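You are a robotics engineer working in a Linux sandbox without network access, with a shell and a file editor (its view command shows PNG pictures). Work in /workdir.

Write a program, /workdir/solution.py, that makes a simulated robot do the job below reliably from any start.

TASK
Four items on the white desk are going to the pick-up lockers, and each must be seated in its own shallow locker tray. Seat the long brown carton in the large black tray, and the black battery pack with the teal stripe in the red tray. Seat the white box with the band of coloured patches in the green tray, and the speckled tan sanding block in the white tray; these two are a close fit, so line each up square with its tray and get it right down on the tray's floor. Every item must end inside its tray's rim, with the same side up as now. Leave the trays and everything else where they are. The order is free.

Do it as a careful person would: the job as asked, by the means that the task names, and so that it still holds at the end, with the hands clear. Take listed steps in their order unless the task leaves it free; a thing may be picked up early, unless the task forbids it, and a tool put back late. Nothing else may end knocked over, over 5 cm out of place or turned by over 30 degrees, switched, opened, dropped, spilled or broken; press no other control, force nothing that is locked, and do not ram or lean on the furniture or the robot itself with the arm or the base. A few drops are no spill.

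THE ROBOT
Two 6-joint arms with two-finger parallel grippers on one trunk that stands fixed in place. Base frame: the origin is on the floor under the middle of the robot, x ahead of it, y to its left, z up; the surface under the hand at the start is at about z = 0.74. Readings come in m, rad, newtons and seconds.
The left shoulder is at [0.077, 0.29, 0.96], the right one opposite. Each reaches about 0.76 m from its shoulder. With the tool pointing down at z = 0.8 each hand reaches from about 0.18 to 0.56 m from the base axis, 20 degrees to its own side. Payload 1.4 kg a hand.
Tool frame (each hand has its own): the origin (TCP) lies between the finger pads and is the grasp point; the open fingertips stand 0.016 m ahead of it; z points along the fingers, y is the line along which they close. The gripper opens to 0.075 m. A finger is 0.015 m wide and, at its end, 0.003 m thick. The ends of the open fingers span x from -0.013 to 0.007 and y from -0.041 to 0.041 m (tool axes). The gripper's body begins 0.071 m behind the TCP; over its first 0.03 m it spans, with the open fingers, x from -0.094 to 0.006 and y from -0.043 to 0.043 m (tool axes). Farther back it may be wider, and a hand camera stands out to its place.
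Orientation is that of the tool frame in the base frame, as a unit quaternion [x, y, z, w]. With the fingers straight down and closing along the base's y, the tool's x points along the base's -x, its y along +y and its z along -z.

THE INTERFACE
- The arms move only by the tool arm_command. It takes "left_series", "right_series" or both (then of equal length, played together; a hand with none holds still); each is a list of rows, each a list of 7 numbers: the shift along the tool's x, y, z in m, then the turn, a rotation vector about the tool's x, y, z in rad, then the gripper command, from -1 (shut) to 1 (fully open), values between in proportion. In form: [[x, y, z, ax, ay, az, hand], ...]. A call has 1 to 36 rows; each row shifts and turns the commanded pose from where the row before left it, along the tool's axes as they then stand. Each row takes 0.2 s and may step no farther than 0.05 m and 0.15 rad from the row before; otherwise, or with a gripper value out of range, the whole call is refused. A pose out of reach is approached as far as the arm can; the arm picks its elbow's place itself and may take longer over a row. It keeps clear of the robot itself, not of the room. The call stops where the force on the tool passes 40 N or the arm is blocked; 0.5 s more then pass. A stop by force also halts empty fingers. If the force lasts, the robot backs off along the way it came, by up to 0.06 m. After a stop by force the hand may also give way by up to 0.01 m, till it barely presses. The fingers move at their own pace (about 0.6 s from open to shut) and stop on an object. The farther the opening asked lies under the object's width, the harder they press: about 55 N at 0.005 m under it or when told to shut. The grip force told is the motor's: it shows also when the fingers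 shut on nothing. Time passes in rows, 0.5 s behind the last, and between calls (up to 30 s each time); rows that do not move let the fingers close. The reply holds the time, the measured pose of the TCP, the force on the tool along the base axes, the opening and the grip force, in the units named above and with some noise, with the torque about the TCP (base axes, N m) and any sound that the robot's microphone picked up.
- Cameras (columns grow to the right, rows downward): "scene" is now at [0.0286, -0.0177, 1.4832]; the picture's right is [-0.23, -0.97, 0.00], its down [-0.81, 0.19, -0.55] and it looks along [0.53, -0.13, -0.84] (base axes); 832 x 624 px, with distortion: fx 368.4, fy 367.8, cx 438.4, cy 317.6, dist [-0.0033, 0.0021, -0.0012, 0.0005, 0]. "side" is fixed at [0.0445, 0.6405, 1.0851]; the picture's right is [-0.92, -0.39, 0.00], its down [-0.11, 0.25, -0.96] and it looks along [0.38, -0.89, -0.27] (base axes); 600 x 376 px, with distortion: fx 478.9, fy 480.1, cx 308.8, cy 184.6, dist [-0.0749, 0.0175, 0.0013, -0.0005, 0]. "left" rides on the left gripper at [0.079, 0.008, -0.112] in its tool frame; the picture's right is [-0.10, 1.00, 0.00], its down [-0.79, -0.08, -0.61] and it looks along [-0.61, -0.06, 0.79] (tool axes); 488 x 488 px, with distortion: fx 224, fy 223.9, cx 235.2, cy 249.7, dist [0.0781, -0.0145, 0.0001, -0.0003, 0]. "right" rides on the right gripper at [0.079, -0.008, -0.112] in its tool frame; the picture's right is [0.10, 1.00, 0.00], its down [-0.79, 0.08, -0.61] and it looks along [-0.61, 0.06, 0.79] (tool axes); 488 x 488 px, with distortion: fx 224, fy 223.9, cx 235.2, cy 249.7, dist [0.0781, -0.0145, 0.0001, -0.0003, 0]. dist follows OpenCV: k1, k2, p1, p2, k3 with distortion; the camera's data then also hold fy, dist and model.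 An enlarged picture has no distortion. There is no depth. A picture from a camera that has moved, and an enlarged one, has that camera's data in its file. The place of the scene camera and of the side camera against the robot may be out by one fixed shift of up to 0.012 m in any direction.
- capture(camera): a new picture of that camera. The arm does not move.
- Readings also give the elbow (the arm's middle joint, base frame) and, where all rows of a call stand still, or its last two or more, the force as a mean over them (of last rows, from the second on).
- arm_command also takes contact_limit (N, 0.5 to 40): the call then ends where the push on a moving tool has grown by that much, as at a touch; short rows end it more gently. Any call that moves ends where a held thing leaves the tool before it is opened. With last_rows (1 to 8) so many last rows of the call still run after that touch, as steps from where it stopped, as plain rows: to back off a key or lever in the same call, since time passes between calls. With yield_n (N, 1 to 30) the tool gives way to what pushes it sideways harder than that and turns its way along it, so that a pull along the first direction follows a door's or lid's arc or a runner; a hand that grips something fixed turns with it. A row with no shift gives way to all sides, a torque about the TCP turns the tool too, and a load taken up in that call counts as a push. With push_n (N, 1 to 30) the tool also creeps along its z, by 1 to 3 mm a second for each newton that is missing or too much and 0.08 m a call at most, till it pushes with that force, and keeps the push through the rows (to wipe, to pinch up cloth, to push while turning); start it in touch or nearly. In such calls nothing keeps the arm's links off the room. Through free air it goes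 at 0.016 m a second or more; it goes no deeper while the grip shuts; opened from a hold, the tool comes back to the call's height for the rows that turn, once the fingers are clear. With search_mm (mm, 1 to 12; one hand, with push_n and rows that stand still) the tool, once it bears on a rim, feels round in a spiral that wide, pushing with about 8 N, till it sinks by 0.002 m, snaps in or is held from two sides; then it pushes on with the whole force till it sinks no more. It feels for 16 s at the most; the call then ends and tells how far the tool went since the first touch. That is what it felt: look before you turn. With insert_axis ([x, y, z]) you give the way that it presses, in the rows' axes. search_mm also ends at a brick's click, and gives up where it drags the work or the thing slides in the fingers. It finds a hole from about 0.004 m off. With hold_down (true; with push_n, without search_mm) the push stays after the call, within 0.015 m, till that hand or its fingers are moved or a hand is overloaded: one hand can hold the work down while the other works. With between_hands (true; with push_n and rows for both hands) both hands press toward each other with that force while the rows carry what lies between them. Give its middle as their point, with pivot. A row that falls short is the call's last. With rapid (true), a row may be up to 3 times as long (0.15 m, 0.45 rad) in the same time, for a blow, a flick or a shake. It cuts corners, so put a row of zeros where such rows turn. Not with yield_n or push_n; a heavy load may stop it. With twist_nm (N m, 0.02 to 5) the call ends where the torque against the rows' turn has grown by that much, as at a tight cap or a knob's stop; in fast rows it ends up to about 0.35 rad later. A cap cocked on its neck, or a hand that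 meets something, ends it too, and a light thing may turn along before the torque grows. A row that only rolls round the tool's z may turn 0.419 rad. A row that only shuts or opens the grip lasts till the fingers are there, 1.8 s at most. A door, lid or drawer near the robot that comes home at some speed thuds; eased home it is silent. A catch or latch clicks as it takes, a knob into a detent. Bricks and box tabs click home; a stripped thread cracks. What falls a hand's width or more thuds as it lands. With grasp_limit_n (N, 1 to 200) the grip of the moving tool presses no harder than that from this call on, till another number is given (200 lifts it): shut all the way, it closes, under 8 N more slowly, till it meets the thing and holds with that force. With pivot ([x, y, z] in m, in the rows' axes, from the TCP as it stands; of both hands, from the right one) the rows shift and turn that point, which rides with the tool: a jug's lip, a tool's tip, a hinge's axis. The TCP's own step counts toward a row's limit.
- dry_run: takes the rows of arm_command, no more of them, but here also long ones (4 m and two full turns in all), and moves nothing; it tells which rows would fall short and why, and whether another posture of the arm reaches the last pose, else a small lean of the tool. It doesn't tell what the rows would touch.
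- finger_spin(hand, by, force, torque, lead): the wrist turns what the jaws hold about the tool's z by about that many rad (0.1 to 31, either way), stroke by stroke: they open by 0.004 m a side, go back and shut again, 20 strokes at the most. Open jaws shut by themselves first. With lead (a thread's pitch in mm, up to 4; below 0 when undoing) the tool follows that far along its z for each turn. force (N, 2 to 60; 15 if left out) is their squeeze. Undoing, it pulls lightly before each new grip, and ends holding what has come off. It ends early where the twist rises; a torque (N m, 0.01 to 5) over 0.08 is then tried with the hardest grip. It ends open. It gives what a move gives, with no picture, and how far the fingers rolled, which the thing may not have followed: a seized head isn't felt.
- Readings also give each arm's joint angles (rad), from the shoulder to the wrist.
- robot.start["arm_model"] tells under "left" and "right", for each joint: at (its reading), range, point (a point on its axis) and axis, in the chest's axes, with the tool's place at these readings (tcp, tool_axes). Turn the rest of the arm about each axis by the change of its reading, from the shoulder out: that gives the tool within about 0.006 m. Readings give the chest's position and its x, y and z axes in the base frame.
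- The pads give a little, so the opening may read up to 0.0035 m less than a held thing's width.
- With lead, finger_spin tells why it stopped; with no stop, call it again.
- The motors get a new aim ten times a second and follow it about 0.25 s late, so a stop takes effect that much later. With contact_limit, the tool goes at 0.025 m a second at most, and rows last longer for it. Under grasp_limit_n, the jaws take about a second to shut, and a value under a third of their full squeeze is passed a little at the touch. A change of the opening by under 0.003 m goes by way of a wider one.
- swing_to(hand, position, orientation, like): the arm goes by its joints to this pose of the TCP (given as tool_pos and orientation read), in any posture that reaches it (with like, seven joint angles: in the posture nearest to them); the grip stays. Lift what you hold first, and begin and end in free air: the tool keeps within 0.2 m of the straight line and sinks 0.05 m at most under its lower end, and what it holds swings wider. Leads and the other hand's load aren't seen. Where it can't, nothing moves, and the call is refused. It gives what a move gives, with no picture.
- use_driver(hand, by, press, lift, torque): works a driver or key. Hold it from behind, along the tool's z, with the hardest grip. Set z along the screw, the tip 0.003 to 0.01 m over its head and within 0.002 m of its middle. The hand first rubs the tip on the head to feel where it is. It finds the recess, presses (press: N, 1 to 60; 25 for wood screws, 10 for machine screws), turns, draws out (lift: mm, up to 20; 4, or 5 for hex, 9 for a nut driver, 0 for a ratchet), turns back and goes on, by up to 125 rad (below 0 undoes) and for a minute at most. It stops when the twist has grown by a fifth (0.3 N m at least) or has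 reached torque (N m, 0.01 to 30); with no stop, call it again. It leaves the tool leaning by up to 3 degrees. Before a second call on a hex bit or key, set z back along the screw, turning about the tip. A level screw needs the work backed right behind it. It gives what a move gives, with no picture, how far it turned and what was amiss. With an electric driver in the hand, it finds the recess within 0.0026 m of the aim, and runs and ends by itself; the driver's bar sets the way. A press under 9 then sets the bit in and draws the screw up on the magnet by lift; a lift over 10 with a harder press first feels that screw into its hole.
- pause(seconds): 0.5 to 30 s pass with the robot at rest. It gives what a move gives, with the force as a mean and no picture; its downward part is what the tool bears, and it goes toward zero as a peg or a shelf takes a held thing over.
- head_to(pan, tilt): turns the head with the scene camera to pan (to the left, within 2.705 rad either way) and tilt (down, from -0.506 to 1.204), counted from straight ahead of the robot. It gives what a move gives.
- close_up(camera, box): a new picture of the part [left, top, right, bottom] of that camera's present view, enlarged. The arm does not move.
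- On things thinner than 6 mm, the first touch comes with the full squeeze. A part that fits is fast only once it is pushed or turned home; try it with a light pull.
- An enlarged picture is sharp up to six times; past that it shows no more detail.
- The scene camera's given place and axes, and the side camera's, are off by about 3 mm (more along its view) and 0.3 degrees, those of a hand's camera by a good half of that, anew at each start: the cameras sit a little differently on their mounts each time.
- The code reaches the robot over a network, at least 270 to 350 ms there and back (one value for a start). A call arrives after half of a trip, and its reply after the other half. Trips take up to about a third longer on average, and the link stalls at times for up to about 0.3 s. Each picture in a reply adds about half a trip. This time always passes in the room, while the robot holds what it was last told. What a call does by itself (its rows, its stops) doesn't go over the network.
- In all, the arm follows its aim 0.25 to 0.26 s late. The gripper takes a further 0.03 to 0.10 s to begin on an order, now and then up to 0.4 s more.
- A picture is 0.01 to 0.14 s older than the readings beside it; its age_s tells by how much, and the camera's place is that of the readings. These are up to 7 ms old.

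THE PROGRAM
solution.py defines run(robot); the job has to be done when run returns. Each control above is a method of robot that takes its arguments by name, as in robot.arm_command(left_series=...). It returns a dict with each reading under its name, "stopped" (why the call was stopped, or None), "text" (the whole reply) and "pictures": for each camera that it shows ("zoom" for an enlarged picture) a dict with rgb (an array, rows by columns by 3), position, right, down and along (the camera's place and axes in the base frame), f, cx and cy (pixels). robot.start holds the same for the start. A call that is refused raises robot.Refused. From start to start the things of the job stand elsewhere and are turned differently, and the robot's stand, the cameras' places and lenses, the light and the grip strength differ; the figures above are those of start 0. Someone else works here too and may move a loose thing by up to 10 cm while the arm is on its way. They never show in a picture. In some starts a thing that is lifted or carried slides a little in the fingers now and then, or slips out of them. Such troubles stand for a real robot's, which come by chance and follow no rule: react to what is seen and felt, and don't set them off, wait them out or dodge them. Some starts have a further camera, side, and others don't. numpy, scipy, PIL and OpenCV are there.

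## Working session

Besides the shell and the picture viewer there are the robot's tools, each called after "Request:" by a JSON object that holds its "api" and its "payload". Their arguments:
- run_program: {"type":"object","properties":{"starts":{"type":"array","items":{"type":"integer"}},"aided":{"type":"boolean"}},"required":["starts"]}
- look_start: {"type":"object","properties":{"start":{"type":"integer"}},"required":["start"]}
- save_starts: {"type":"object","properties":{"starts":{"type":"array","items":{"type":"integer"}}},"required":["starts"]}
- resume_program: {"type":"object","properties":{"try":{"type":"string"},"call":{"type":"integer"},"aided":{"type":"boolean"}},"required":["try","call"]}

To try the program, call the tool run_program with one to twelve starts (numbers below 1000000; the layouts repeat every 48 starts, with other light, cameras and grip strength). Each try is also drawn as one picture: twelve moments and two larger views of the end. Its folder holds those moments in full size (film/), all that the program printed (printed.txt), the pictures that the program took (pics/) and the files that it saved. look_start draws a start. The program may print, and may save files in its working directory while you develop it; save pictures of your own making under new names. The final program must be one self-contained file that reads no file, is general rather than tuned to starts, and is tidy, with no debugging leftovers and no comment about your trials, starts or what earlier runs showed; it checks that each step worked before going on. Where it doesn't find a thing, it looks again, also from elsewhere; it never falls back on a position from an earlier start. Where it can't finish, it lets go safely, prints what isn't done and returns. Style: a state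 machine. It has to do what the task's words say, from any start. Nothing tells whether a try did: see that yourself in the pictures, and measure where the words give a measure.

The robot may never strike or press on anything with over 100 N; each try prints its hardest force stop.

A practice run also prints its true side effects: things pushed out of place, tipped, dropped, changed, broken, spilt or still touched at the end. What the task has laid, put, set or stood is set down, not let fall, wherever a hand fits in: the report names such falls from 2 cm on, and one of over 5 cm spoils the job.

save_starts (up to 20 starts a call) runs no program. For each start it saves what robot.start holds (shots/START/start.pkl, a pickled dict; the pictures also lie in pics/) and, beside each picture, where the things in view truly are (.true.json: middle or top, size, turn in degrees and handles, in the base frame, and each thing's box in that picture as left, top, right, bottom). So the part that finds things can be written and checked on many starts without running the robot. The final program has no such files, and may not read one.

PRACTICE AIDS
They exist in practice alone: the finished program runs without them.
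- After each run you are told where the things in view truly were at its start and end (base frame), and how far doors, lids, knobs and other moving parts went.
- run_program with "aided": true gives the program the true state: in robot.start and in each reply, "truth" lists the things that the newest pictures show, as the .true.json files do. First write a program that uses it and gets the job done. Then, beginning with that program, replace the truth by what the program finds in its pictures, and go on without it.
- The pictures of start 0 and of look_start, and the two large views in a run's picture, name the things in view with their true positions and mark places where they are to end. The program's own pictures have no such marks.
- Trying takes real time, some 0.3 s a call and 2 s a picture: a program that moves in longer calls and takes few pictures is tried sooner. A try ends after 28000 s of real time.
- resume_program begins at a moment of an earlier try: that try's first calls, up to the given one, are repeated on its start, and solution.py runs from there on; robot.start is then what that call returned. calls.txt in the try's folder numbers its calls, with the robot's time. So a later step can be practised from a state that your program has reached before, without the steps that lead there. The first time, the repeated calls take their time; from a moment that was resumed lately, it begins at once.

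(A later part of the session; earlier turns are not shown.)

Request:
{"api": "run_program", "payload": {"starts": [26,27,28,29,30,31,68], "aided": true}}

```text
start 26: the program ran to its end; ended at 472 s after 317 calls; force stops 0; side effects: none; picture: runs/017_start26/film.png
truly, at the start (base frame, m): small carton middle [0.384, -0.003, 0.766], turned 11.0 degrees; scrap tray top [0.425, -0.154, 0.744], turned 175.0 degrees; box of colour swatches middle [0.504, 0.101, 0.762], turned -180.0 degrees; pass tray top [0.37, 0.095, 0.744], turned 0.0 degrees; sanding block middle [0.516, 0.207, 0.755], turned 170.0 degrees; bearing tray top [0.37, 0.195, 0.744], turned 0.0 degrees; battery pack middle [0.648, 0.189, 0.765], turned -145.0 degrees; reject tray top [0.621, -0.033, 0.744], turned 137.0 degrees; bearing tray middle [0.37, 0.195, 0.748], turned 0.0 degrees; pass tray middle [0.37, 0.095, 0.748], turned 0.0 degrees; scrap tray middle [0.425, -0.154, 0.75], turned 175.0 degrees; printed feather ornament middle [0.467, 0.377, 0.804], turned -30.0 degrees; computer mouse middle [0.515, 0.45, 0.763], turned -65.0 degrees; hair spray can cap middle [0.485, 0.55, 0.963], turned -82.0 degrees; hair spray can middle [0.485, 0.55, 0.855], turned -82.0 degrees; reject tray middle [0.621, -0.033, 0.748], turned 137.0 degrees
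truly, at the end (base frame, m): small carton middle [0.424, -0.155, 0.77], turned -5.0 degrees; scrap tray top [0.425, -0.154, 0.744], turned 175.0 degrees; box of colour swatches middle [0.368, 0.095, 0.766], turned 180.0 degrees; pass tray top [0.37, 0.095, 0.744], turned 0.0 degrees; sanding block middle [0.369, 0.194, 0.759], turned -180.0 degrees; bearing tray top [0.371, 0.195, 0.744], turned 0.0 degrees; battery pack middle [0.622, -0.032, 0.769], turned -133.0 degrees; reject tray top [0.621, -0.033, 0.744], turned 137.0 degrees; left tent flap middle [0.361, -0.527, 1.138], turned to 0.0 degrees (shut 0.0, open 88.0); bearing tray middle [0.371, 0.195, 0.748], turned 0.0 degrees; printed feather ornament middle [0.467, 0.377, 0.804], turned -30.0 degrees; hair spray can cap middle [0.485, 0.55, 0.963], turned -82.0 degrees; left tent hem middle [0.361, -0.528, 0.78], turned to 0.0 degrees (shut 0.0, open 88.0); pass tray middle [0.37, 0.095, 0.748], turned 0.0 degrees; scrap tray middle [0.425, -0.154, 0.75], turned 175.0 degrees; hair spray can middle [0.485, 0.55, 0.855], turned -82.0 degrees
truly, parts that move: left tent flap turns from 0 (shut) to 88 (open) degrees: 0 at the start, 0 to 0 on the way, 0 at the end; left tent hem turns from 0 (shut) to 88 (open) degrees: 0 at the start, 0 to 0 on the way, 0 at the end; table lamp switch turns from -19 (shut) to 19 (open) degrees: 19 at the start, 19 to 19 on the way, 19 at the end
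All four items are seated.

start 27: the program ran to its end; ended at 486 s after 321 calls; force stops 0; side effects: none; picture: runs/017_start27/film.png
truly, at the start (base frame, m): small carton middle [0.368, -0.067, 0.766], turned -15.0 degrees; scrap tray top [0.342, -0.216, 0.744], turned 162.0 degrees; box of colour swatches middle [0.46, 0.045, 0.762], turned 0.0 degrees; pass tray top [0.32, 0.045, 0.744], turned 0.0 degrees; sanding block middle [0.488, 0.145, 0.755], turned 167.0 degrees; bearing tray top [0.32, 0.145, 0.744], turned 0.0 degrees; battery pack middle [0.629, 0.138, 0.765], turned 151.0 degrees; reject tray top [0.621, -0.127, 0.744], turned -85.0 degrees; bearing tray middle [0.32, 0.145, 0.748], turned 0.0 degrees; pass tray middle [0.32, 0.045, 0.748], turned 0.0 degrees; printed feather ornament middle [0.417, 0.327, 0.804], turned -30.0 degrees; scrap tray middle [0.342, -0.216, 0.75], turned 162.0 degrees; computer mouse middle [0.465, 0.4, 0.763], turned -65.0 degrees; hair spray can cap middle [0.435, 0.5, 0.963], turned -82.0 degrees; hair spray can middle [0.435, 0.5, 0.855], turned -82.0 degrees; reject tray middle [0.621, -0.127, 0.748], turned -85.0 degrees
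truly, at the end (base frame, m): small carton middle [0.341, -0.216, 0.77], turned -18.0 degrees; scrap tray top [0.342, -0.216, 0.744], turned 162.0 degrees; box of colour swatches middle [0.319, 0.045, 0.766], turned 0.0 degrees; pass tray top [0.32, 0.045, 0.744], turned 0.0 degrees; sanding block middle [0.32, 0.145, 0.759], turned -180.0 degrees; bearing tray top [0.322, 0.145, 0.744], turned 0.0 degrees; battery pack middle [0.613, -0.127, 0.769], turned 9.0 degrees; reject tray top [0.62, -0.127, 0.744], turned -84.0 degrees; left tent flap middle [0.311, -0.577, 1.138], turned to 0.0 degrees (shut 0.0, open 88.0); hair spray can cap middle [0.435, 0.5, 0.963], turned -82.0 degrees; printed feather ornament middle [0.417, 0.327, 0.804], turned -30.0 degrees; scrap tray middle [0.342, -0.216, 0.75], turned 162.0 degrees; bearing tray middle [0.322, 0.145, 0.748], turned 0.0 degrees; hair spray can middle [0.435, 0.5, 0.855], turned -82.0 degrees; computer mouse middle [0.465, 0.4, 0.763], turned -65.0 degrees; left tent hem middle [0.311, -0.578, 0.78], turned to 0.0 degrees (shut 0.0, open 88.0)
truly, parts that move: left tent flap turns from 0 (shut) to 88 (open) degrees: 0 at the start, 0 to 0 on the way, 0 at the end; left tent hem turns from 0 (shut) to 88 (open) degrees: 0 at the start, 0 to 0 on the way, 0 at the end; table lamp switch turns from -19 (shut) to 19 (open) degrees: 19 at the start, 19 to 19 on the way, 19 at the end
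All four items are seated.

start 28: the program ran to its end; ended at 627 s after 406 calls; force stops 0; side effects: none; picture: runs/017_start28/film.png
truly, at the start (base frame, m): small carton middle [0.358, -0.121, 0.766], turned -179.0 degrees; scrap tray top [0.34, -0.263, 0.744], turned -168.0 degrees; box of colour swatches middle [0.493, 0.011, 0.762], turned -36.0 degrees; pass tray top [0.308, -0.01, 0.744], turned -17.0 degrees; sanding block middle [0.443, 0.118, 0.755], turned -9.0 degrees; bearing tray top [0.295, 0.114, 0.744], turned -1.0 degrees; battery pack middle [0.61, 0.084, 0.765], turned 166.0 degrees; reject tray top [0.538, -0.219, 0.744], turned 17.0 degrees; bearing tray middle [0.295, 0.114, 0.748], turned -1.0 degrees; printed feather ornament middle [0.417, 0.277, 0.804], turned -30.0 degrees; pass tray middle [0.308, -0.01, 0.748], turned -17.0 degrees; scrap tray middle [0.34, -0.263, 0.75], turned -168.0 degrees; computer mouse middle [0.465, 0.35, 0.763], turned -65.0 degrees; hair spray can cap middle [0.435, 0.45, 0.963], turned -82.0 degrees; reject tray middle [0.538, -0.219, 0.748], turned 17.0 degrees; hair spray can middle [0.435, 0.45, 0.855], turned -82.0 degrees
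truly, at the end (base frame, m): small carton middle [0.338, -0.264, 0.77], turned -168.0 degrees; box of colour swatches middle [0.304, -0.013, 0.766], turned -17.0 degrees; pass tray top [0.308, -0.01, 0.744], turned -17.0 degrees; sanding block middle [0.299, 0.113, 0.759], turned 0.0 degrees; bearing tray top [0.298, 0.113, 0.744], turned -1.0 degrees; battery pack middle [0.536, -0.22, 0.769], turned 107.0 degrees; reject tray top [0.538, -0.219, 0.744], turned 17.0 degrees; hair spray can cap middle [0.435, 0.45, 0.963], turned -82.0 degrees; printed feather ornament middle [0.417, 0.277, 0.804], turned -30.0 degrees; scrap tray middle [0.34, -0.263, 0.75], turned -168.0 degrees; hair spray can middle [0.435, 0.45, 0.855], turned -82.0 degrees; left tent flap middle [0.311, -0.627, 1.138], turned to 0.0 degrees (shut 0.0, open 88.0); bearing tray middle [0.298, 0.113, 0.748], turned -1.0 degrees; computer mouse middle [0.465, 0.35, 0.763], turned -65.0 degrees; padded mailer middle [0.511, 0.528, 0.843], turned -38.0 degrees; padded mailer middle [0.517, 0.531, 0.848], turned -38.0 degrees
truly, parts that move: left tent flap turns from 0 (shut) to 88 (open) degrees: 0 at the start, 0 to 0 on the way, 0 at the end; table lamp switch turns from -19 (shut) to 19 (open) degrees: 19 at the start, 19 to 19 on the way, 19 at the end; left tent hem turns from 0 (shut) to 88 (open) degrees: 0 at the start, 0 to 0 on the way, 0 at the end
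All four items are seated.

start 29: the program ran to its end; ended at 497 s after 322 calls; force stops 0; side effects: none; picture: runs/017_start29/film.png
truly, at the start (base frame, m): small carton middle [0.434, -0.089, 0.766], turned 6.0 degrees; scrap tray top [0.388, -0.219, 0.744], turned 13.0 degrees; box of colour swatches middle [0.46, 0.045, 0.762], turned 0.0 degrees; pass tray top [0.301, 0.049, 0.744], turned -3.0 degrees; sanding block middle [0.44, 0.159, 0.755], turned 94.0 degrees; bearing tray top [0.32, 0.145, 0.744], turned 0.0 degrees; battery pack middle [0.563, 0.157, 0.765], turned 155.0 degrees; reject tray top [0.604, -0.026, 0.744], turned -174.0 degrees; bearing tray middle [0.32, 0.145, 0.748], turned 0.0 degrees; printed feather ornament middle [0.417, 0.327, 0.804], turned -30.0 degrees; pass tray middle [0.301, 0.049, 0.748], turned -3.0 degrees; scrap tray middle [0.388, -0.219, 0.75], turned 13.0 degrees; computer mouse middle [0.465, 0.4, 0.763], turned -65.0 degrees; hair spray can cap middle [0.435, 0.5, 0.963], turned -82.0 degrees; hair spray can middle [0.435, 0.5, 0.855], turned -82.0 degrees; reject tray middle [0.604, -0.026, 0.748], turned -174.0 degrees
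truly, at the end (base frame, m): small carton middle [0.387, -0.219, 0.77], turned 12.0 degrees; box of colour swatches middle [0.301, 0.048, 0.766], turned -3.0 degrees; pass tray top [0.301, 0.049, 0.744], turned -3.0 degrees; sanding block middle [0.324, 0.144, 0.759], turned -180.0 degrees; bearing tray top [0.323, 0.143, 0.744], turned 0.0 degrees; battery pack middle [0.602, -0.024, 0.769], turned 95.0 degrees; reject tray top [0.604, -0.026, 0.744], turned -174.0 degrees; left tent flap middle [0.311, -0.577, 1.138], turned to 0.0 degrees (shut 0.0, open 88.0); hair spray can cap middle [0.435, 0.5, 0.963], turned -82.0 degrees; printed feather ornament middle [0.417, 0.327, 0.804], turned -30.0 degrees; scrap tray middle [0.388, -0.219, 0.75], turned 13.0 degrees; hair spray can middle [0.435, 0.5, 0.855], turned -82.0 degrees; bearing tray middle [0.323, 0.143, 0.748], turned 0.0 degrees; left tent hem middle [0.311, -0.578, 0.78], turned to 0.0 degrees (shut 0.0, open 88.0); computer mouse middle [0.465, 0.4, 0.763], turned -65.0 degrees; pass tray middle [0.301, 0.049, 0.748], turned -3.0 degrees
truly, parts that move: left tent flap turns from 0 (shut) to 88 (open) degrees: 0 at the start, 0 to 0 on the way, 0 at the end; left tent hem turns from 0 (shut) to 88 (open) degrees: 0 at the start, 0 to 0 on the way, 0 at the end; table lamp switch turns from -19 (shut) to 19 (open) degrees: 19 at the start, 19 to 19 on the way, 19 at the end
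All four items are seated.

start 30: the program ran to its end; ended at 1446 s after 1031 calls; force stops 0; side effects: none; picture: runs/017_start30/film.png
truly, at the start (base frame, m): small carton middle [0.34, -0.103, 0.766], turned 8.0 degrees; scrap tray top [0.374, -0.24, 0.744], turned -4.0 degrees; box of colour swatches middle [0.456, 0.012, 0.762], turned 133.0 degrees; pass tray top [0.32, 0.045, 0.744], turned 0.0 degrees; sanding block middle [0.47, 0.15, 0.755], turned 0.0 degrees; bearing tray top [0.32, 0.145, 0.744], turned 0.0 degrees; battery pack middle [0.603, 0.084, 0.765], turned 100.0 degrees; reject tray top [0.596, -0.08, 0.744], turned -122.0 degrees; scrap tray middle [0.374, -0.24, 0.75], turned -4.0 degrees; bearing tray middle [0.32, 0.145, 0.748], turned 0.0 degrees; pass tray middle [0.32, 0.045, 0.748], turned 0.0 degrees; printed feather ornament middle [0.417, 0.327, 0.804], turned -30.0 degrees; reject tray middle [0.596, -0.08, 0.748], turned -122.0 degrees; hair spray can cap middle [0.435, 0.5, 0.963], turned -82.0 degrees; computer mouse middle [0.465, 0.4, 0.763], turned -65.0 degrees; hair spray can middle [0.435, 0.5, 0.855], turned -82.0 degrees
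truly, at the end (base frame, m): small carton middle [0.374, -0.238, 0.77], turned -3.0 degrees; scrap tray top [0.374, -0.24, 0.744], turned -4.0 degrees; box of colour swatches middle [0.318, 0.046, 0.766], turned 180.0 degrees; pass tray top [0.32, 0.045, 0.744], turned 0.0 degrees; sanding block middle [0.323, 0.144, 0.759], turned 0.0 degrees; bearing tray top [0.323, 0.145, 0.744], turned 0.0 degrees; battery pack middle [0.583, -0.079, 0.769], turned 146.0 degrees; reject tray top [0.587, -0.076, 0.744], turned -123.0 degrees; left tent flap middle [0.311, -0.577, 1.138], turned to 0.0 degrees (shut 0.0, open 88.0); hair spray can cap middle [0.435, 0.5, 0.963], turned -82.0 degrees; printed feather ornament middle [0.417, 0.327, 0.804], turned -30.0 degrees; scrap tray middle [0.374, -0.24, 0.75], turned -4.0 degrees; hair spray can middle [0.435, 0.5, 0.855], turned -82.0 degrees; bearing tray middle [0.323, 0.145, 0.748], turned 0.0 degrees; left tent hem middle [0.311, -0.578, 0.78], turned to 0.0 degrees (shut 0.0, open 88.0); computer mouse middle [0.465, 0.4, 0.763], turned -65.0 degrees
truly, parts that move: left tent flap turns from 0 (shut) to 88 (open) degrees: 0 at the start, 0 to 0 on the way, 0 at the end; left tent hem turns from 0 (shut) to 88 (open) degrees: 0 at the start, 0 to 0 on the way, 0 at the end; table lamp switch turns from -19 (shut) to 19 (open) degrees: 19 at the start, 19 to 19 on the way, 19 at the end
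All four items are seated.

start 31: the program ran to its end; ended at 324 s after 222 calls; force stops 0; side effects: none; picture: runs/017_start31/film.png
truly, at the start (base frame, m): small carton middle [0.506, -0.033, 0.766], turned -8.0 degrees; scrap tray top [0.546, -0.188, 0.744], turned 177.0 degrees; box of colour swatches middle [0.571, 0.099, 0.762], turned 159.0 degrees; pass tray top [0.409, 0.093, 0.744], turned -173.0 degrees; sanding block middle [0.572, 0.209, 0.755], turned -175.0 degrees; bearing tray top [0.404, 0.209, 0.744], turned 17.0 degrees; battery pack middle [0.678, 0.221, 0.765], turned -1.0 degrees; reject tray top [0.688, -0.033, 0.744], turned -53.0 degrees; bearing tray middle [0.404, 0.209, 0.748], turned 17.0 degrees; pass tray middle [0.409, 0.093, 0.748], turned -173.0 degrees; printed feather ornament middle [0.517, 0.377, 0.804], turned -30.0 degrees; computer mouse middle [0.565, 0.45, 0.763], turned -65.0 degrees; hair spray can cap middle [0.535, 0.55, 0.963], turned -82.0 degrees; scrap tray middle [0.546, -0.188, 0.75], turned 177.0 degrees; hair spray can middle [0.535, 0.55, 0.855], turned -82.0 degrees; reject tray middle [0.688, -0.033, 0.748], turned -53.0 degrees
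truly, at the end (base frame, m): small carton middle [0.543, -0.19, 0.77], turned -3.0 degrees; scrap tray top [0.546, -0.188, 0.744], turned 177.0 degrees; box of colour swatches middle [0.406, 0.093, 0.766], turned -173.0 degrees; pass tray top [0.409, 0.093, 0.744], turned -173.0 degrees; sanding block middle [0.406, 0.211, 0.759], turned -163.0 degrees; bearing tray top [0.405, 0.209, 0.744], turned 17.0 degrees; battery pack middle [0.678, 0.221, 0.765], turned -1.0 degrees; reject tray top [0.688, -0.033, 0.744], turned -53.0 degrees; left tent flap middle [0.411, -0.527, 1.138], turned to 0.0 degrees (shut 0.0, open 88.0); bearing tray middle [0.405, 0.209, 0.748], turned 17.0 degrees; printed feather ornament middle [0.517, 0.377, 0.804], turned -30.0 degrees; left tent hem middle [0.411, -0.528, 0.78], turned to 0.0 degrees (shut 0.0, open 88.0); hair spray can cap middle [0.535, 0.55, 0.963], turned -82.0 degrees; pass tray middle [0.409, 0.093, 0.748], turned -173.0 degrees
truly, parts that move: left tent flap turns from 0 (shut) to 88 (open) degrees: 0 at the start, 0 to 0 on the way, 0 at the end; left tent hem turns from 0 (shut) to 88 (open) degrees: 0 at the start, 0 to 0 on the way, 0 at the end; table lamp switch turns from -19 (shut) to 19 (open) degrees: 19 at the start, 19 to 19 on the way, 19 at the end; computer tower power button slides from 0 (shut) to 3 (open) mm: -0 at the start, -0 to -0 on the way, -0 at the end
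Not done: the battery is not seated in the red tray.

start 68: the program ran to its end; ended at 453 s after 284 calls; force stops 0; side effects: none; picture: runs/017_start68/film.png
truly, at the start (base frame, m): small carton middle [0.425, -0.133, 0.766], turned -12.0 degrees; scrap tray top [0.445, -0.287, 0.744], turned -172.0 degrees; box of colour swatches middle [0.508, 0.007, 0.762], turned -23.0 degrees; pass tray top [0.37, -0.005, 0.744], turned 0.0 degrees; sanding block middle [0.52, 0.1, 0.755], turned 0.0 degrees; bearing tray top [0.356, 0.107, 0.744], turned -20.0 degrees; battery pack middle [0.644, -0.003, 0.765], turned 0.0 degrees; reject tray top [0.639, -0.163, 0.744], turned 81.0 degrees; bearing tray middle [0.356, 0.107, 0.748], turned -20.0 degrees; pass tray middle [0.37, -0.005, 0.748], turned 0.0 degrees; scrap tray middle [0.445, -0.287, 0.75], turned -172.0 degrees; printed feather ornament middle [0.467, 0.277, 0.804], turned -30.0 degrees; reject tray middle [0.639, -0.163, 0.748], turned 81.0 degrees; computer mouse middle [0.515, 0.35, 0.763], turned -65.0 degrees; hair spray can cap middle [0.485, 0.45, 0.963], turned -82.0 degrees; hair spray can middle [0.485, 0.45, 0.855], turned -82.0 degrees
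truly, at the end (base frame, m): small carton middle [0.445, -0.281, 0.77], turned 9.0 degrees; scrap tray top [0.445, -0.287, 0.744], turned -172.0 degrees; box of colour swatches middle [0.37, -0.003, 0.766], turned 0.0 degrees; pass tray top [0.37, -0.005, 0.744], turned 0.0 degrees; sanding block middle [0.357, 0.107, 0.759], turned -18.0 degrees; bearing tray top [0.358, 0.106, 0.744], turned -18.0 degrees; battery pack middle [0.636, -0.154, 0.769], turned -10.0 degrees; reject tray top [0.639, -0.163, 0.744], turned 81.0 degrees; hair spray can cap middle [0.485, 0.45, 0.963], turned -82.0 degrees; left tent flap middle [0.361, -0.627, 1.138], turned to 0.0 degrees (shut 0.0, open 88.0); printed feather ornament middle [0.467, 0.277, 0.804], turned -30.0 degrees; hair spray can middle [0.485, 0.45, 0.855], turned -82.0 degrees; scrap tray middle [0.445, -0.287, 0.75], turned -172.0 degrees; bearing tray middle [0.358, 0.106, 0.748], turned -18.0 degrees; computer mouse middle [0.515, 0.35, 0.763], turned -65.0 degrees
truly, parts that move: left tent flap turns from 0 (shut) to 88 (open) degrees: 0 at the start, 0 to 0 on the way, 0 at the end; table lamp switch turns from -19 (shut) to 19 (open) degrees: 19 at the start, 19 to 19 on the way, 19 at the end; left tent hem turns from 0 (shut) to 88 (open) degrees: 0 at the start, 0 to 0 on the way, 0 at the end
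All four items are seated.
```

```bash
cd /workdir && python st.py 017; tail -15 runs/017_start31/out.txt
```

```text
017_start26 box:l20/s0/r90/c3 block:l15/s0/r92/c3 arton:r25/s0/r148/c3 ttery:l50/s7/r66/c6 !STOPPED 221 stopped in row 1 (left hand): the held thing lef RECOVER@221 WITHDRAW@222 sack:0.65(MOVED 10) ttery:l50/s0/r90/c4 END calls 317 t 471.5 cpu 34.4 qmin 0.50
017_start27 box:l15/s0/r86/c3 block:l10/s0/r89/c2 look#28 {'carton'} WITHDRAW@137 caon:0.71(MOVED 83) arton:r30/s0/r154/c3 ttery:l55/s10/r20/c20 bary:0.63(MOVED 9) END calls 321 t 485.2 cpu 39.7 qmin 0.00
017_start28 box:l20/s0/r57/c3 !STOPPED 37 stopped in row 6 (left hand): the held thing left RECOVER@37 WITHDRAW@40 look#7 {'white box'} WITHDRAW@54 whox:0.61(MOVED 84) box:r15/s0/r49/c3 block:l10/s0/r111/c2 arton:r5/s0/r153/c3 ttery:r55/s7/r22/c17> ttery:r25/s0/r88/c2 END calls 406 t 626.6 cpu 44.5 qmin 0.00
017_start29 look#1 {'white box'} WITHDRAW@12 whox:0.74(MOVED 83) box:l15/s0/r23/c6 block:l0/s0/r109/c3 arton:r15/s0/r117/c4 ttery:l50/s7/r43/c6 END calls 322 t 496.3 cpu 31.5 qmin 0.00
017_start30 box:l15/s0/r76/c2 block:l10/s0/r108/c2 arton:r25/s0/r255/c5 ttery:r50/s0/r30/c5 RECOVER@289 BACK_OFF@290 look#61 {'red tray'} SEEK_TRAY@305 !STOPPED 311 stopped in row 3 (right hand): the arm was block RECOVER@311 BACK_OFF@313 RECOVER@327 PUT_BACK@328 ttery:r50/s0/r33/c5 RECOVER@464 BACK_OFF@465 RECOVER@480 BACK_OFF@482 RECOVER@500 PUT_BACK@501 ttery:r50/s0/r21/c6 REALIGN@653 RECOVER@666 BACK_OFF@667 RECOVER@705 PUT_BACK@707 ttery:r50/s0/r28/c6 !STOPPED 848 stopped in row 9 (right hand): the arm was block RECOVER@848 BACK_OFF@850 RECOVER@875 BACK_OFF@876 RECOVER@899 PUT_BACK@901 bary:0.73(MOVED 12) reay:0.68(MOVED 11) ttery:r50/s0/r30/c6 END calls 1031 t 1445.4 cpu 83 qmin 0.00
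017_start31 box:l25/s0/r56/c2 block:l20/s0/r63/c2 arton:r30/s0/r103/c7 END calls 222 t 323.2 cpu 21.8 qmin 0.43
017_start68 box:l30/s0/r67/c3 block:l25/s0/r74/c2 arton:r0/s0/r74/c6 ttery:r55/s16/r9/c24 END calls 284 t 452.1 cpu 32.7 qmin 0.35
[205 t=298] lower carton
        mv 7 [  2.5  -0.3 -27. ] miss [-0.2 -3.2  0.8]mm [-0.1 -0.1  0.1]d sag [-0.2 -0.7 -0.2 -1.  -0.1 -0.4] F [-4.3, -1.0, -1.1]
   look#39 q=0.49 err [ 4.3 -9.4 -9.3]mm [-2.8  3.4  0.5]d reay:0.57/41 blay:0.47/67
      lag [5.4 0.7 1.2] F [-4.3, -1.0, -1.1] w 0.0572 hold [-17.2   1.5  40.4] d [ 0.1 -0.1 -0.1]mm [ 0.2 -0.   0. ]d | in tray [ 0.2 -3.4  7.8] yaw 0.0 h [ 7.7  0.4  7.3 -0. ] true-mine [-1.2 -0.9  2.4]
[210 t=305] release carton
        mv 8 [ 0.  0. 75.] miss [ 1.3 -0.1 -1.8]mm [0. 0. 0.]d sag [ 0.   0.   0.  -0.4  0.   0. ] F [0.6, -0.4, -2.3]
[216 t=314] inspect carton
   look#40 q=0.61 err [  5.9 -10.7  -9.7]mm [-2.5  3.9  1.1]d caon:0.83/68 reay:0.69/73 blay:0.43/90
      lag [1.3 0.5 8.5] F [1.1, 0.9, -2.0] w 0.075 | in tray [-1.5 -2.3  2.9] yaw 0.7 h [-0.5 -0.6 -1.6 -1.7] true-mine [-1.5  0.2  1.1]
[219 t=316] survey 
        mv 23 [-304.  -117.7  193.8] miss [-0.4  1.   4.4]mm [-0.2 -1.3  1. ]d sag [ 0.  -0.4  0.  -0.4  0.   0. ] F [0.3, -0.4, 0.6]
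   search#41 caon:0.69 bary:0.74 sack:0.61 whox:0.82 gray:0.65 reay:0.70 blay:0.44 whay:0.71
   seated ['carton', 'sanding block', 'white box'] unseen [] hard set()
[222 t=323] choose 
END calls 222 t 323.2 cpu 21.871374328
```

View /workdir/runs/017_start31/film.png

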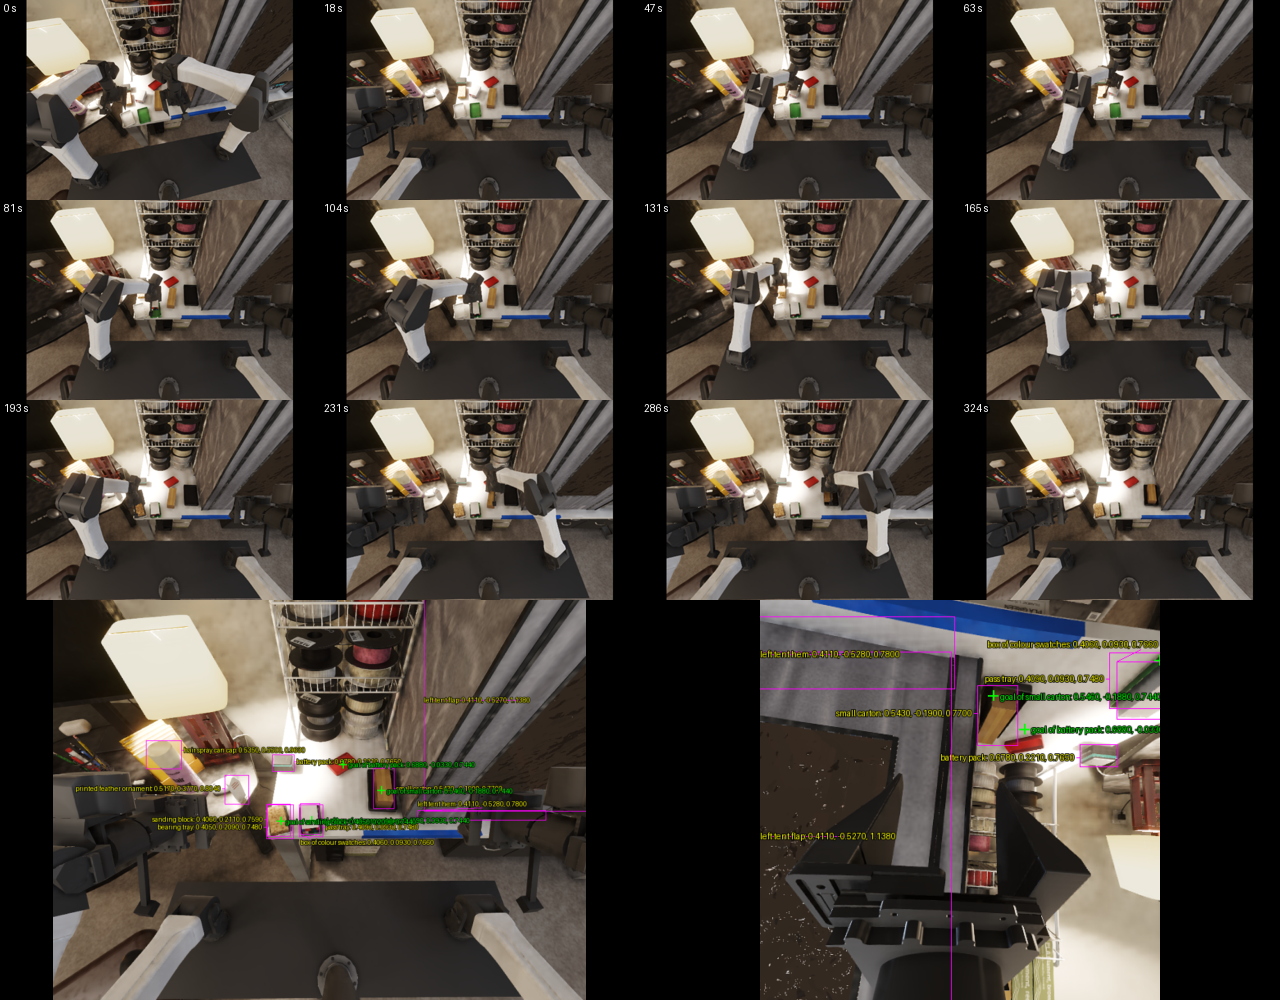

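```bash
cd /workdir && awk '/^\[2[4-9][0-9] /||/^\[3[0-3][0-9] /{p=1} /^\[3[4-9][0-9] /{p=0} p' runs/017_start30/out.txt | cut -c1-230 | head -120
```

```text
[254 t=379] align battery
   look#54 q=0.37 err [  6.4  -5.8 -16.8]mm [ 0.5  7.1 -2.4]d reay:0.39/65
      lag [13.6  0.9 19.8] F [-3.6, 0.0, -3.5] w 0.0558 hold [-6.7  0.9 38.4] d [-0.2 -0.   0.3]mm [-0.  -0.6 -0.2]d | in tray [ 6.7  1.5 36.4] yaw -0.1 h [33.  33.6 31.2 31.7] true-mine [-3.9  0.9  2.6]
        mv 3 [-3.1 -7.  -9.5] miss [-3.8  6.8 -2.3]mm [-0.1  0.2  1. ]d sag [-0.5 -1.2 -1.  -1.9  1.2 -0.3] F [2.5, 3.3, -2.4]
        mv 2 [ 3.8 -6.8  2.3] miss [-3.4  6.8 -1.4]mm [ 0.2 -0.1  1. ]d sag [-1.2 -1.2 -1.  -2.1  1.2 -0.3] F [3.9, 5.0, -5.4]
        mv 2 [ 3.4 -6.8  1.4] miss [-3.4  5.6 -1.2]mm [0.1 0.2 0.8]d sag [-1.9 -1.3 -1.  -2.1  1.2 -0.1] F [0.5, 5.4, -4.8]
   look#55 q=0.45 err [  3.5  -5.2 -15.9]mm [ 0.6  7.2 -2.1]d reay:0.48/66
      lag [ 26.  -18.9  35.3] F [0.5, 5.4, -4.8] w 0.0558 hold [-7.   0.8 38.6] d [-0.3 -0.1  0.2]mm [-0.1 -0.4 -0.1]d | in tray [ 1.7 10.  26.4] yaw 1.5 h [22.4 22.8 22.  22.5] true-mine [-1.1  0.2  0.6]
        mv 2 [ 7.  -6.7  0.5] miss [-1.7  6.1  2.1]mm [ 0.4 -0.5  0.7]d sag [-2.5 -1.4 -1.1 -2.1  1.   0. ] F [-6.6, 5.3, -2.3]
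        mv 2 [ 1.7 -6.1 -2.1] miss [-0.2  4.7  3.1]mm [ 0.2 -0.4  0.5]d sag [-3.1 -1.2 -1.4 -2.   0.7  0. ] F [-8.6, 6.4, -1.8]
        mv 1 [ 0.2 -4.7 -3.1] miss [-1.8  3.5  1.4]mm [-0.1  0.2  0.4]d sag [-3.5 -1.  -1.4 -2.   0.7  0. ] F [-7.1, 7.7, -1.1]
   look#56 q=0.44 err [  3.6  -3.5 -14.3]mm [ 0.8  7.  -2.1]d reay:0.48/62
      lag [ 25.6 -34.8  14. ] F [-7.1, 7.7, -1.1] w 0.0558 hold [-7.1  0.8 38.7] d [-0.   0.   0.1]mm [-0.1 -0.1 -0.1]d | in tray [ 4.   4.8 29.9] yaw 0.6 h [25.8 26.  25.8 26. ] true-mine [-0.9 -0.3  0.1]
        mv 2 [ 1.7 -5.9 -2.9] miss [0.1 4.9 3.2]mm [-0.  -0.3  0.5]d sag [-3.9 -0.8 -1.3 -2.1  0.7  0. ] F [-3.4, 9.4, -0.4]
        mv 1 [-0.1 -4.9 -3.2] miss [-0.2  4.4  2.5]mm [ 0.2 -0.5  0.4]d sag [-4.4 -0.7 -0.8 -2.5  0.7  0. ] F [-5.0, 8.8, -0.1]
        mv 1 [ 0.2 -4.4 -2.5] miss [-0.5  3.   0.9]mm [-0.1 -0.3  0.2]d sag [-4.8 -0.6 -0.7 -2.5  0.7  0. ] F [-3.2, 10.3, 0.5]
   look#57 q=0.45 err [  3.3  -2.1 -13.5]mm [ 0.9  6.9 -2. ]d reay:0.48/60
      lag [ 24.5 -47.7   6.4] F [-3.2, 10.3, 0.5] w 0.0558 hold [-7.1  0.8 38.7] d [-0.  -0.1  0. ]mm [ 0.2 -0.  -0. ]d | in tray [ 3.7  3.2 28.7] yaw 0.4 h [24.8 24.3 25.  24.6] true-mine [-0.8 -0.4  0.3]
        mv 1 [ 0.9 -4.9 -1.6] miss [-1.4  4.4  1.3]mm [ 0.1 -0.3  0.5]d sag [-5.2 -0.5 -0.7 -2.4  0.7  0. ] F [-5.8, 10.3, 0.0]
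        mv 1 [ 1.4 -4.4 -1.3] miss [-1.4  3.7  1. ]mm [ 0.1 -0.2  0.3]d sag [-5.6 -0.3 -0.7 -2.   0.7  0.1] F [-8.6, 10.2, 1.1]
        mv 1 [ 1.4 -3.7 -1. ] miss [-2.1  3.2  1. ]mm [-0.   0.3  0.3]d sag [-5.7 -0.1 -0.9 -1.8  0.7  0.1] F [-12.1, 10.5, 1.8]
[283 t=414] lower battery
        mv 7 [  2.1  -3.2 -25. ] miss [ 5.5  4.8 27.6]mm [ 0.5 -2.5  0.2]d sag [-5.7  0.1 -0.9 -1.9  0.8  0.1] F [-13.0, 8.9, 7.8]
   look#58 q=0.36 err [  5.3   0.3 -12.8]mm [ 1.1  7.  -1.9]d reay:0.39/62
      lag [ 19.4 -57.4 -25.7] F [-13.0, 8.9, 7.8] w 0.0558 hold [-7.3  0.7 38.9] d [-0.2 -0.   0.1]mm [ 0.  -0.3  0.1]d | in tray [12.5 -3.7 31.5] yaw 0.2 h [27.3 25.6 29.4 27.8] true-mine [-3.5  1.2  2.5]
[289 t=423] recover battery
[290 t=425] back_off battery
        mv 3 [ 0.   0.  26.2] miss [ -8.   -1.9 -26.5]mm [-0.7  2.7  0.1]d sag [-0.9  0.  -0.4 -1.3  0.3  0. ] F [5.0, 4.2, -7.1]
        mv 3 [ 8.   1.9 26.5] miss [ 1.  -6.8  6.3]mm [-0.4 -0.  -0.7]d sag [-1.  -2.5 -1.  -1.   0.4  0. ] F [0.4, 0.7, -4.6]
   look#59 q=0.42 err [ 10.9   2.3 -16.4]mm [ 0.7  7.1 -2.2]d reay:0.45/60
      lag [16.6  0.9 35.1] F [0.4, 0.7, -4.6] w 0.0558 hold [-7.5  0.5 38.8] d [-0.2 -0.2 -0.1]mm [ 0.1  0.2 -0.2]d | in tray [10.8  2.2 48.6] yaw 0.1 h [45.  43.9 45.3 44.2] true-mine [-15.9  -0.1   0.4]
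[295 t=430] route battery
        mv 2 [ -3.2 -10.6 -15.5] miss [-0.1  9.2 10.5]mm [ 0.1 -1.1  0.9]d sag [-0.8 -2.5 -1.1 -1.4  0.7  0. ] F [0.5, 3.8, -1.3]
[297 t=434] align battery
   look#60 q=0.39 err [ 10.9   4.4 -14.8]mm [ 0.5  7.2 -2.2]d reay:0.42/64
      lag [ 14.8 -13.1  16.5] F [0.5, 3.8, -1.3] w 0.0558 hold [-7.2  0.6 38.6] d [ 0.3  0.1 -0.1]mm [-0.3  0.2 -0.2]d | in tray [10.2  6.2 45.3] yaw 1.1 h [41.2 40.7 42.  41.4] true-mine [-16.5   0.1   0.7]
        mv 4 [  0.2 -11.7 -18.3] miss [-1.2  9.6 13.7]mm [ 0.3 -1.2  1. ]d sag [-1.8 -1.5 -0.7 -1.7  1.   0. ] F [-3.4, 4.7, 1.9]
        mv 3 [  1.2  -9.6 -13.7] miss [-1.1  8.2 12.3]mm [ 0.4 -1.3  0.8]d sag [-2.8  0.1 -0.7 -2.1  1.   0. ] F [-10.1, 4.5, 3.8]
        mv 3 [  1.1  -8.2 -12.3] miss [ 0.6  7.  12.1]mm [ 0.4 -1.3  0.8]d sag [-3.6  1.6 -0.7 -2.1  1.   0. ] F [-16.5, 6.0, 6.6]
   look#61 q=0.26 err [ 10.9   4.4 -14.8]mm [ 0.5  7.2 -2.2]d reay:0.28/63 MISSING {'red tray'}
      lag [ 16.5 -38.2 -20.6] F [-16.5, 6.0, 6.6] w 0.0558 hold [-6.9  0.6 38.6] d [ 0.2 -0.  -0. ]mm [0.1 0.1 0. ]d | in tray [ 6.8  2.7 39.3] yaw 0.8 h [34.9 34.  36.5 35.6] true-mine [-13.2   2.    4.8]
[305 t=443] seek_tray battery
   search#62 caon:0.00 bary:0.67 sack:0.00 whox:0.00 gray:0.00 blay:0.00 whay:0.00
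   search#63 caon:0.71 bary:0.22 sack:0.65 whox:0.74 gray:0.55 blay:0.33 whay:0.61 reay:0.64
[307 t=443] route battery
        mv 2 [-0.2 -1.1 -6.1] miss [1.4 0.4 6.4]mm [ 0.2 -0.8 -0. ]d sag [-4.3  2.8 -0.7 -2.1  1.   0.2] F [-19.3, 4.3, 8.1]
[309 t=449] align battery
   look#64 q=0.38 err [  6.5   3.7 -12.4]mm [-0.  7. -2.]d reay:0.41/64
      lag [ 14.6 -38.6 -27.2] F [-19.3, 4.3, 8.1] w 0.0558 hold [-7.1  0.5 38.7] d [-0.1 -0.1  0.1]mm [ 0.3 -0.2  0.3]d | in tray [-2.7  2.8 41.7] yaw 0.2 h [38.2 37.  38.4 37.2] true-mine [-4.4  0.4  3.3]
   STOPPED 311 stopped in row 3 (right hand): the arm was blocked (forearm on something outside); the commanded pose is now the measured one t: 451.9
left_tool_pos: [0.2204, 0.3003, 1.0691]
left_orientation: [0.002, 0.92, -0.001, 0.392]
left_wrist_force: [-0.5, 0.4, -1.3]
left_ft_torque: [0.01, -0.04, 0.02]
left_grip_width: 0.075
left_grip_force: 0.0
left_joint angles: [-0.014, -0.911, 0.0, 2.107, 1.14, 1.557, -0.014]
left_elbow: [-0.128
[311 t=452] recover battery
[313 t=454] back_off battery
        mv 2 [ 0.  0. 10.] miss [ -1.6  -0.8 -10.1]mm [-0.4  0.7 -0.2]d sag [-0.6  1.  -0.9 -2.3  0.6  0.2] F [-3.2, -0.7, -3.6]
        mv 2 [ 1.6  0.8 10.1] miss [ 0.1 -0.7 -6.6]mm [-0.4  0.6 -0.3]d sag [-0.6  0.  -1.2 -1.8  0.6  0.2] F [2.1, 1.1, -5.2]
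   look#65 q=0.32 err [  6.5   3.7 -12.4]mm [-0.  7. -2.]d reay:0.34/75
      lag [14.3  1.1 26.5] F [2.1, 1.1, -5.2] w 0.0558 hold [-7.3  0.6 38.8] d [-0.2  0.   0.1]mm [ 0.  -0.2  0.2]d | in tray [-6.4 20.  43.9] yaw 0.1 h [41.1 44.3 35.5 38.7] true-mine [-10.   -2.9  -0.8]
[318 t=460] route battery
        mv 3 [ 16.9  -6.4 -11.3] miss [ 0.7 10.8 18.1]mm [ 0.2 -1.4  0.5]d sag [-0.6 -0.8 -1.2 -1.8  1.   0.2] F [-4.1, 2.5, 3.2]
[320 t=464] align battery
   look#66 q=0.37 err [  7.6   2.9 -13.2]mm [ 0.1  6.9 -2.1]d reay:0.41/62
      lag [ 11.4 -13.2  -4.9] F [-4.1, 2.5, 3.2] w 0.0558 hold [-7.1  0.5 38.5] d [ 0.2 -0.1 -0.3]mm [-0.   0.6 -0.2]d | in tray [10.4  3.  50.8] yaw 0.5 h [46.2 45.2 48.4 47.4] true-mine [-7.7 -1.   0.2]
        mv 5 [ -1.9  -9.8 -23.6] miss [ 1.8  9.2 19.7]mm [ 1.  -2.4  0.8]d sag [-1.8  0.9 -0.6 -2.7  1.6 -0.1] F [-10.5, 3.5, 7.0]
[327 t=474] recover battery
[328 t=475] put_back battery
[328 t=475] route battery
        mv 2 [ 1.7 26.4 -1.7] miss [ -5.9  -6.2 -14.4]mm [-0.4  2.2 -0.3]d sag [-0.5  0.  -0.1 -1.8  0.8  0. ] F [-0.1, -0.4, -0.2]
   look#67 q=0.39 err [ 14.2   4.4 -15.4]mm [-0.5  7.2 -2.6]d reay:0.42/65
      lag [ 9.6  6.4 12.8] F [-0.1, -0.4, -0.2] w 0.0558 hold [-7.2  0.3 38.5] d [-0.1 -0.2  0. ]mm [ 0.2 -0.2 -0.1]d | in tray [22.1 20.6 19.7] yaw -8.0 h [17.2 18.1 13.2 14.1] true-mine [-17.9  -0.2   1.4]
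        mv 2 [ 1.1 31.4 14.9] miss [ -7.3  -2.3 -15.4]mm [-0.3  1.9  0.4]d sag [ 0.   0.  -0.1 -2.4  0.5  0. ] F [-2.6, -1.2, -1.0]
   look#68 q=0.43 err [ 12.3  -2.8 -19.1]mm [-1.   6.2 -3.1]d reay:0.47/51
      lag [13.9  8.6 20.1] F [-2.6, -1.2, -1.0] w 0.0558 hold [-6.7  0.3 38.1] d [ 0.5 -0.1 -0.3]mm [-0.   0.8 -0.3]d
        mv 1 [10.1 22.8 18.2] miss [-2.2 -0.9 -9.3]mm [-0.9  0.9  0. ]d sag [ 0.1  0.  -1.  -2.4 -0.1  0. ] F [-5.2, -3.6, -3.2]
   look#69 q=0.52 err [ 12.   -5.1 -19.8]mm [-1.2  5.9 -3.2]d reay:0.57/48
      lag [11.7  8.2 18.1] F [-5.2, -3.6, -3.2] w 0.0558 hold [-5.8  0.1 39.9] d [ 1.  -0.1  1.8]mm [0.2 1.  0.2]d
        mv 2 [ 4.5 29.7  8.3] miss [ -3.9  -1.5 -11.6]mm [-0.6  1.3  0.1]d sag [ 0.1  0.  -1.  -2.4 -0.1  0.2] F [-4.3, -3.4, -1.7]
   look#70 q=0.53 err [ 11.1  -7.8 -18.9]mm [-0.8  5.8 -3.3]d reay:0.58/46
      lag [12.4  9.6 20.5] F [-4.3, -3.4, -1.7] w 0.0558 hold [-5.6  0.3 39.8] d [ 0.2  0.2 -0.2]mm [0.1 0.3 0.4]d
        mv 2 [ 6.8 31.   9. ] miss [ -3.5   0.3 -11.4]mm [-0.3  1.3  0.3]d sag [ 0.1  0.  -1.1 -2.4 -0.1  0.2] F [-4.8, -4.6, -1.6]
   look#71 q=0.47 err [  9.3  -9.5 -17.9]mm [-0.7  5.2 -3.2]d reay:0.54/38
      lag [11.6  8.6 21. ] F [-4.8, -4.6, -1.6] w 0.0558 hold [-5.3  0.3 39.5] d [ 0.3  0.  -0.3]mm [0.1 0.5 0.1]d
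        mv 2 [ 7.4 28.1  8.6] miss [ -2.5   0.5 -11.1]mm [-0.4  0.9  0.1]d sag [ 0.1  0.  -1.1 -2.4 -0.5  0.2] F [-5.8, -5.4, -1.2]
   look#72 q=0.43 err [  8.5  -9.  -17.6]mm [-1.   4.7 -2.8]d reay:0.52/25
      lag [10.2  7.9 20.5] F [-5.8, -5.4, -1.2] w 0.0558 hold [-5.5  0.4 39.5] d [-0.2  0.1  0.1]mm [-0.2 -0.2 -0.1]d
        mv 1 [ 4.4 12.4 10. ] miss [ -2.5   0.3 -11.2]mm [-0.3  1.1 -0. ]d sag [ 0.1  0.  -1.1 -2.4 -0.5  0.2] F [-4.8, -4.7, -1.8]
```

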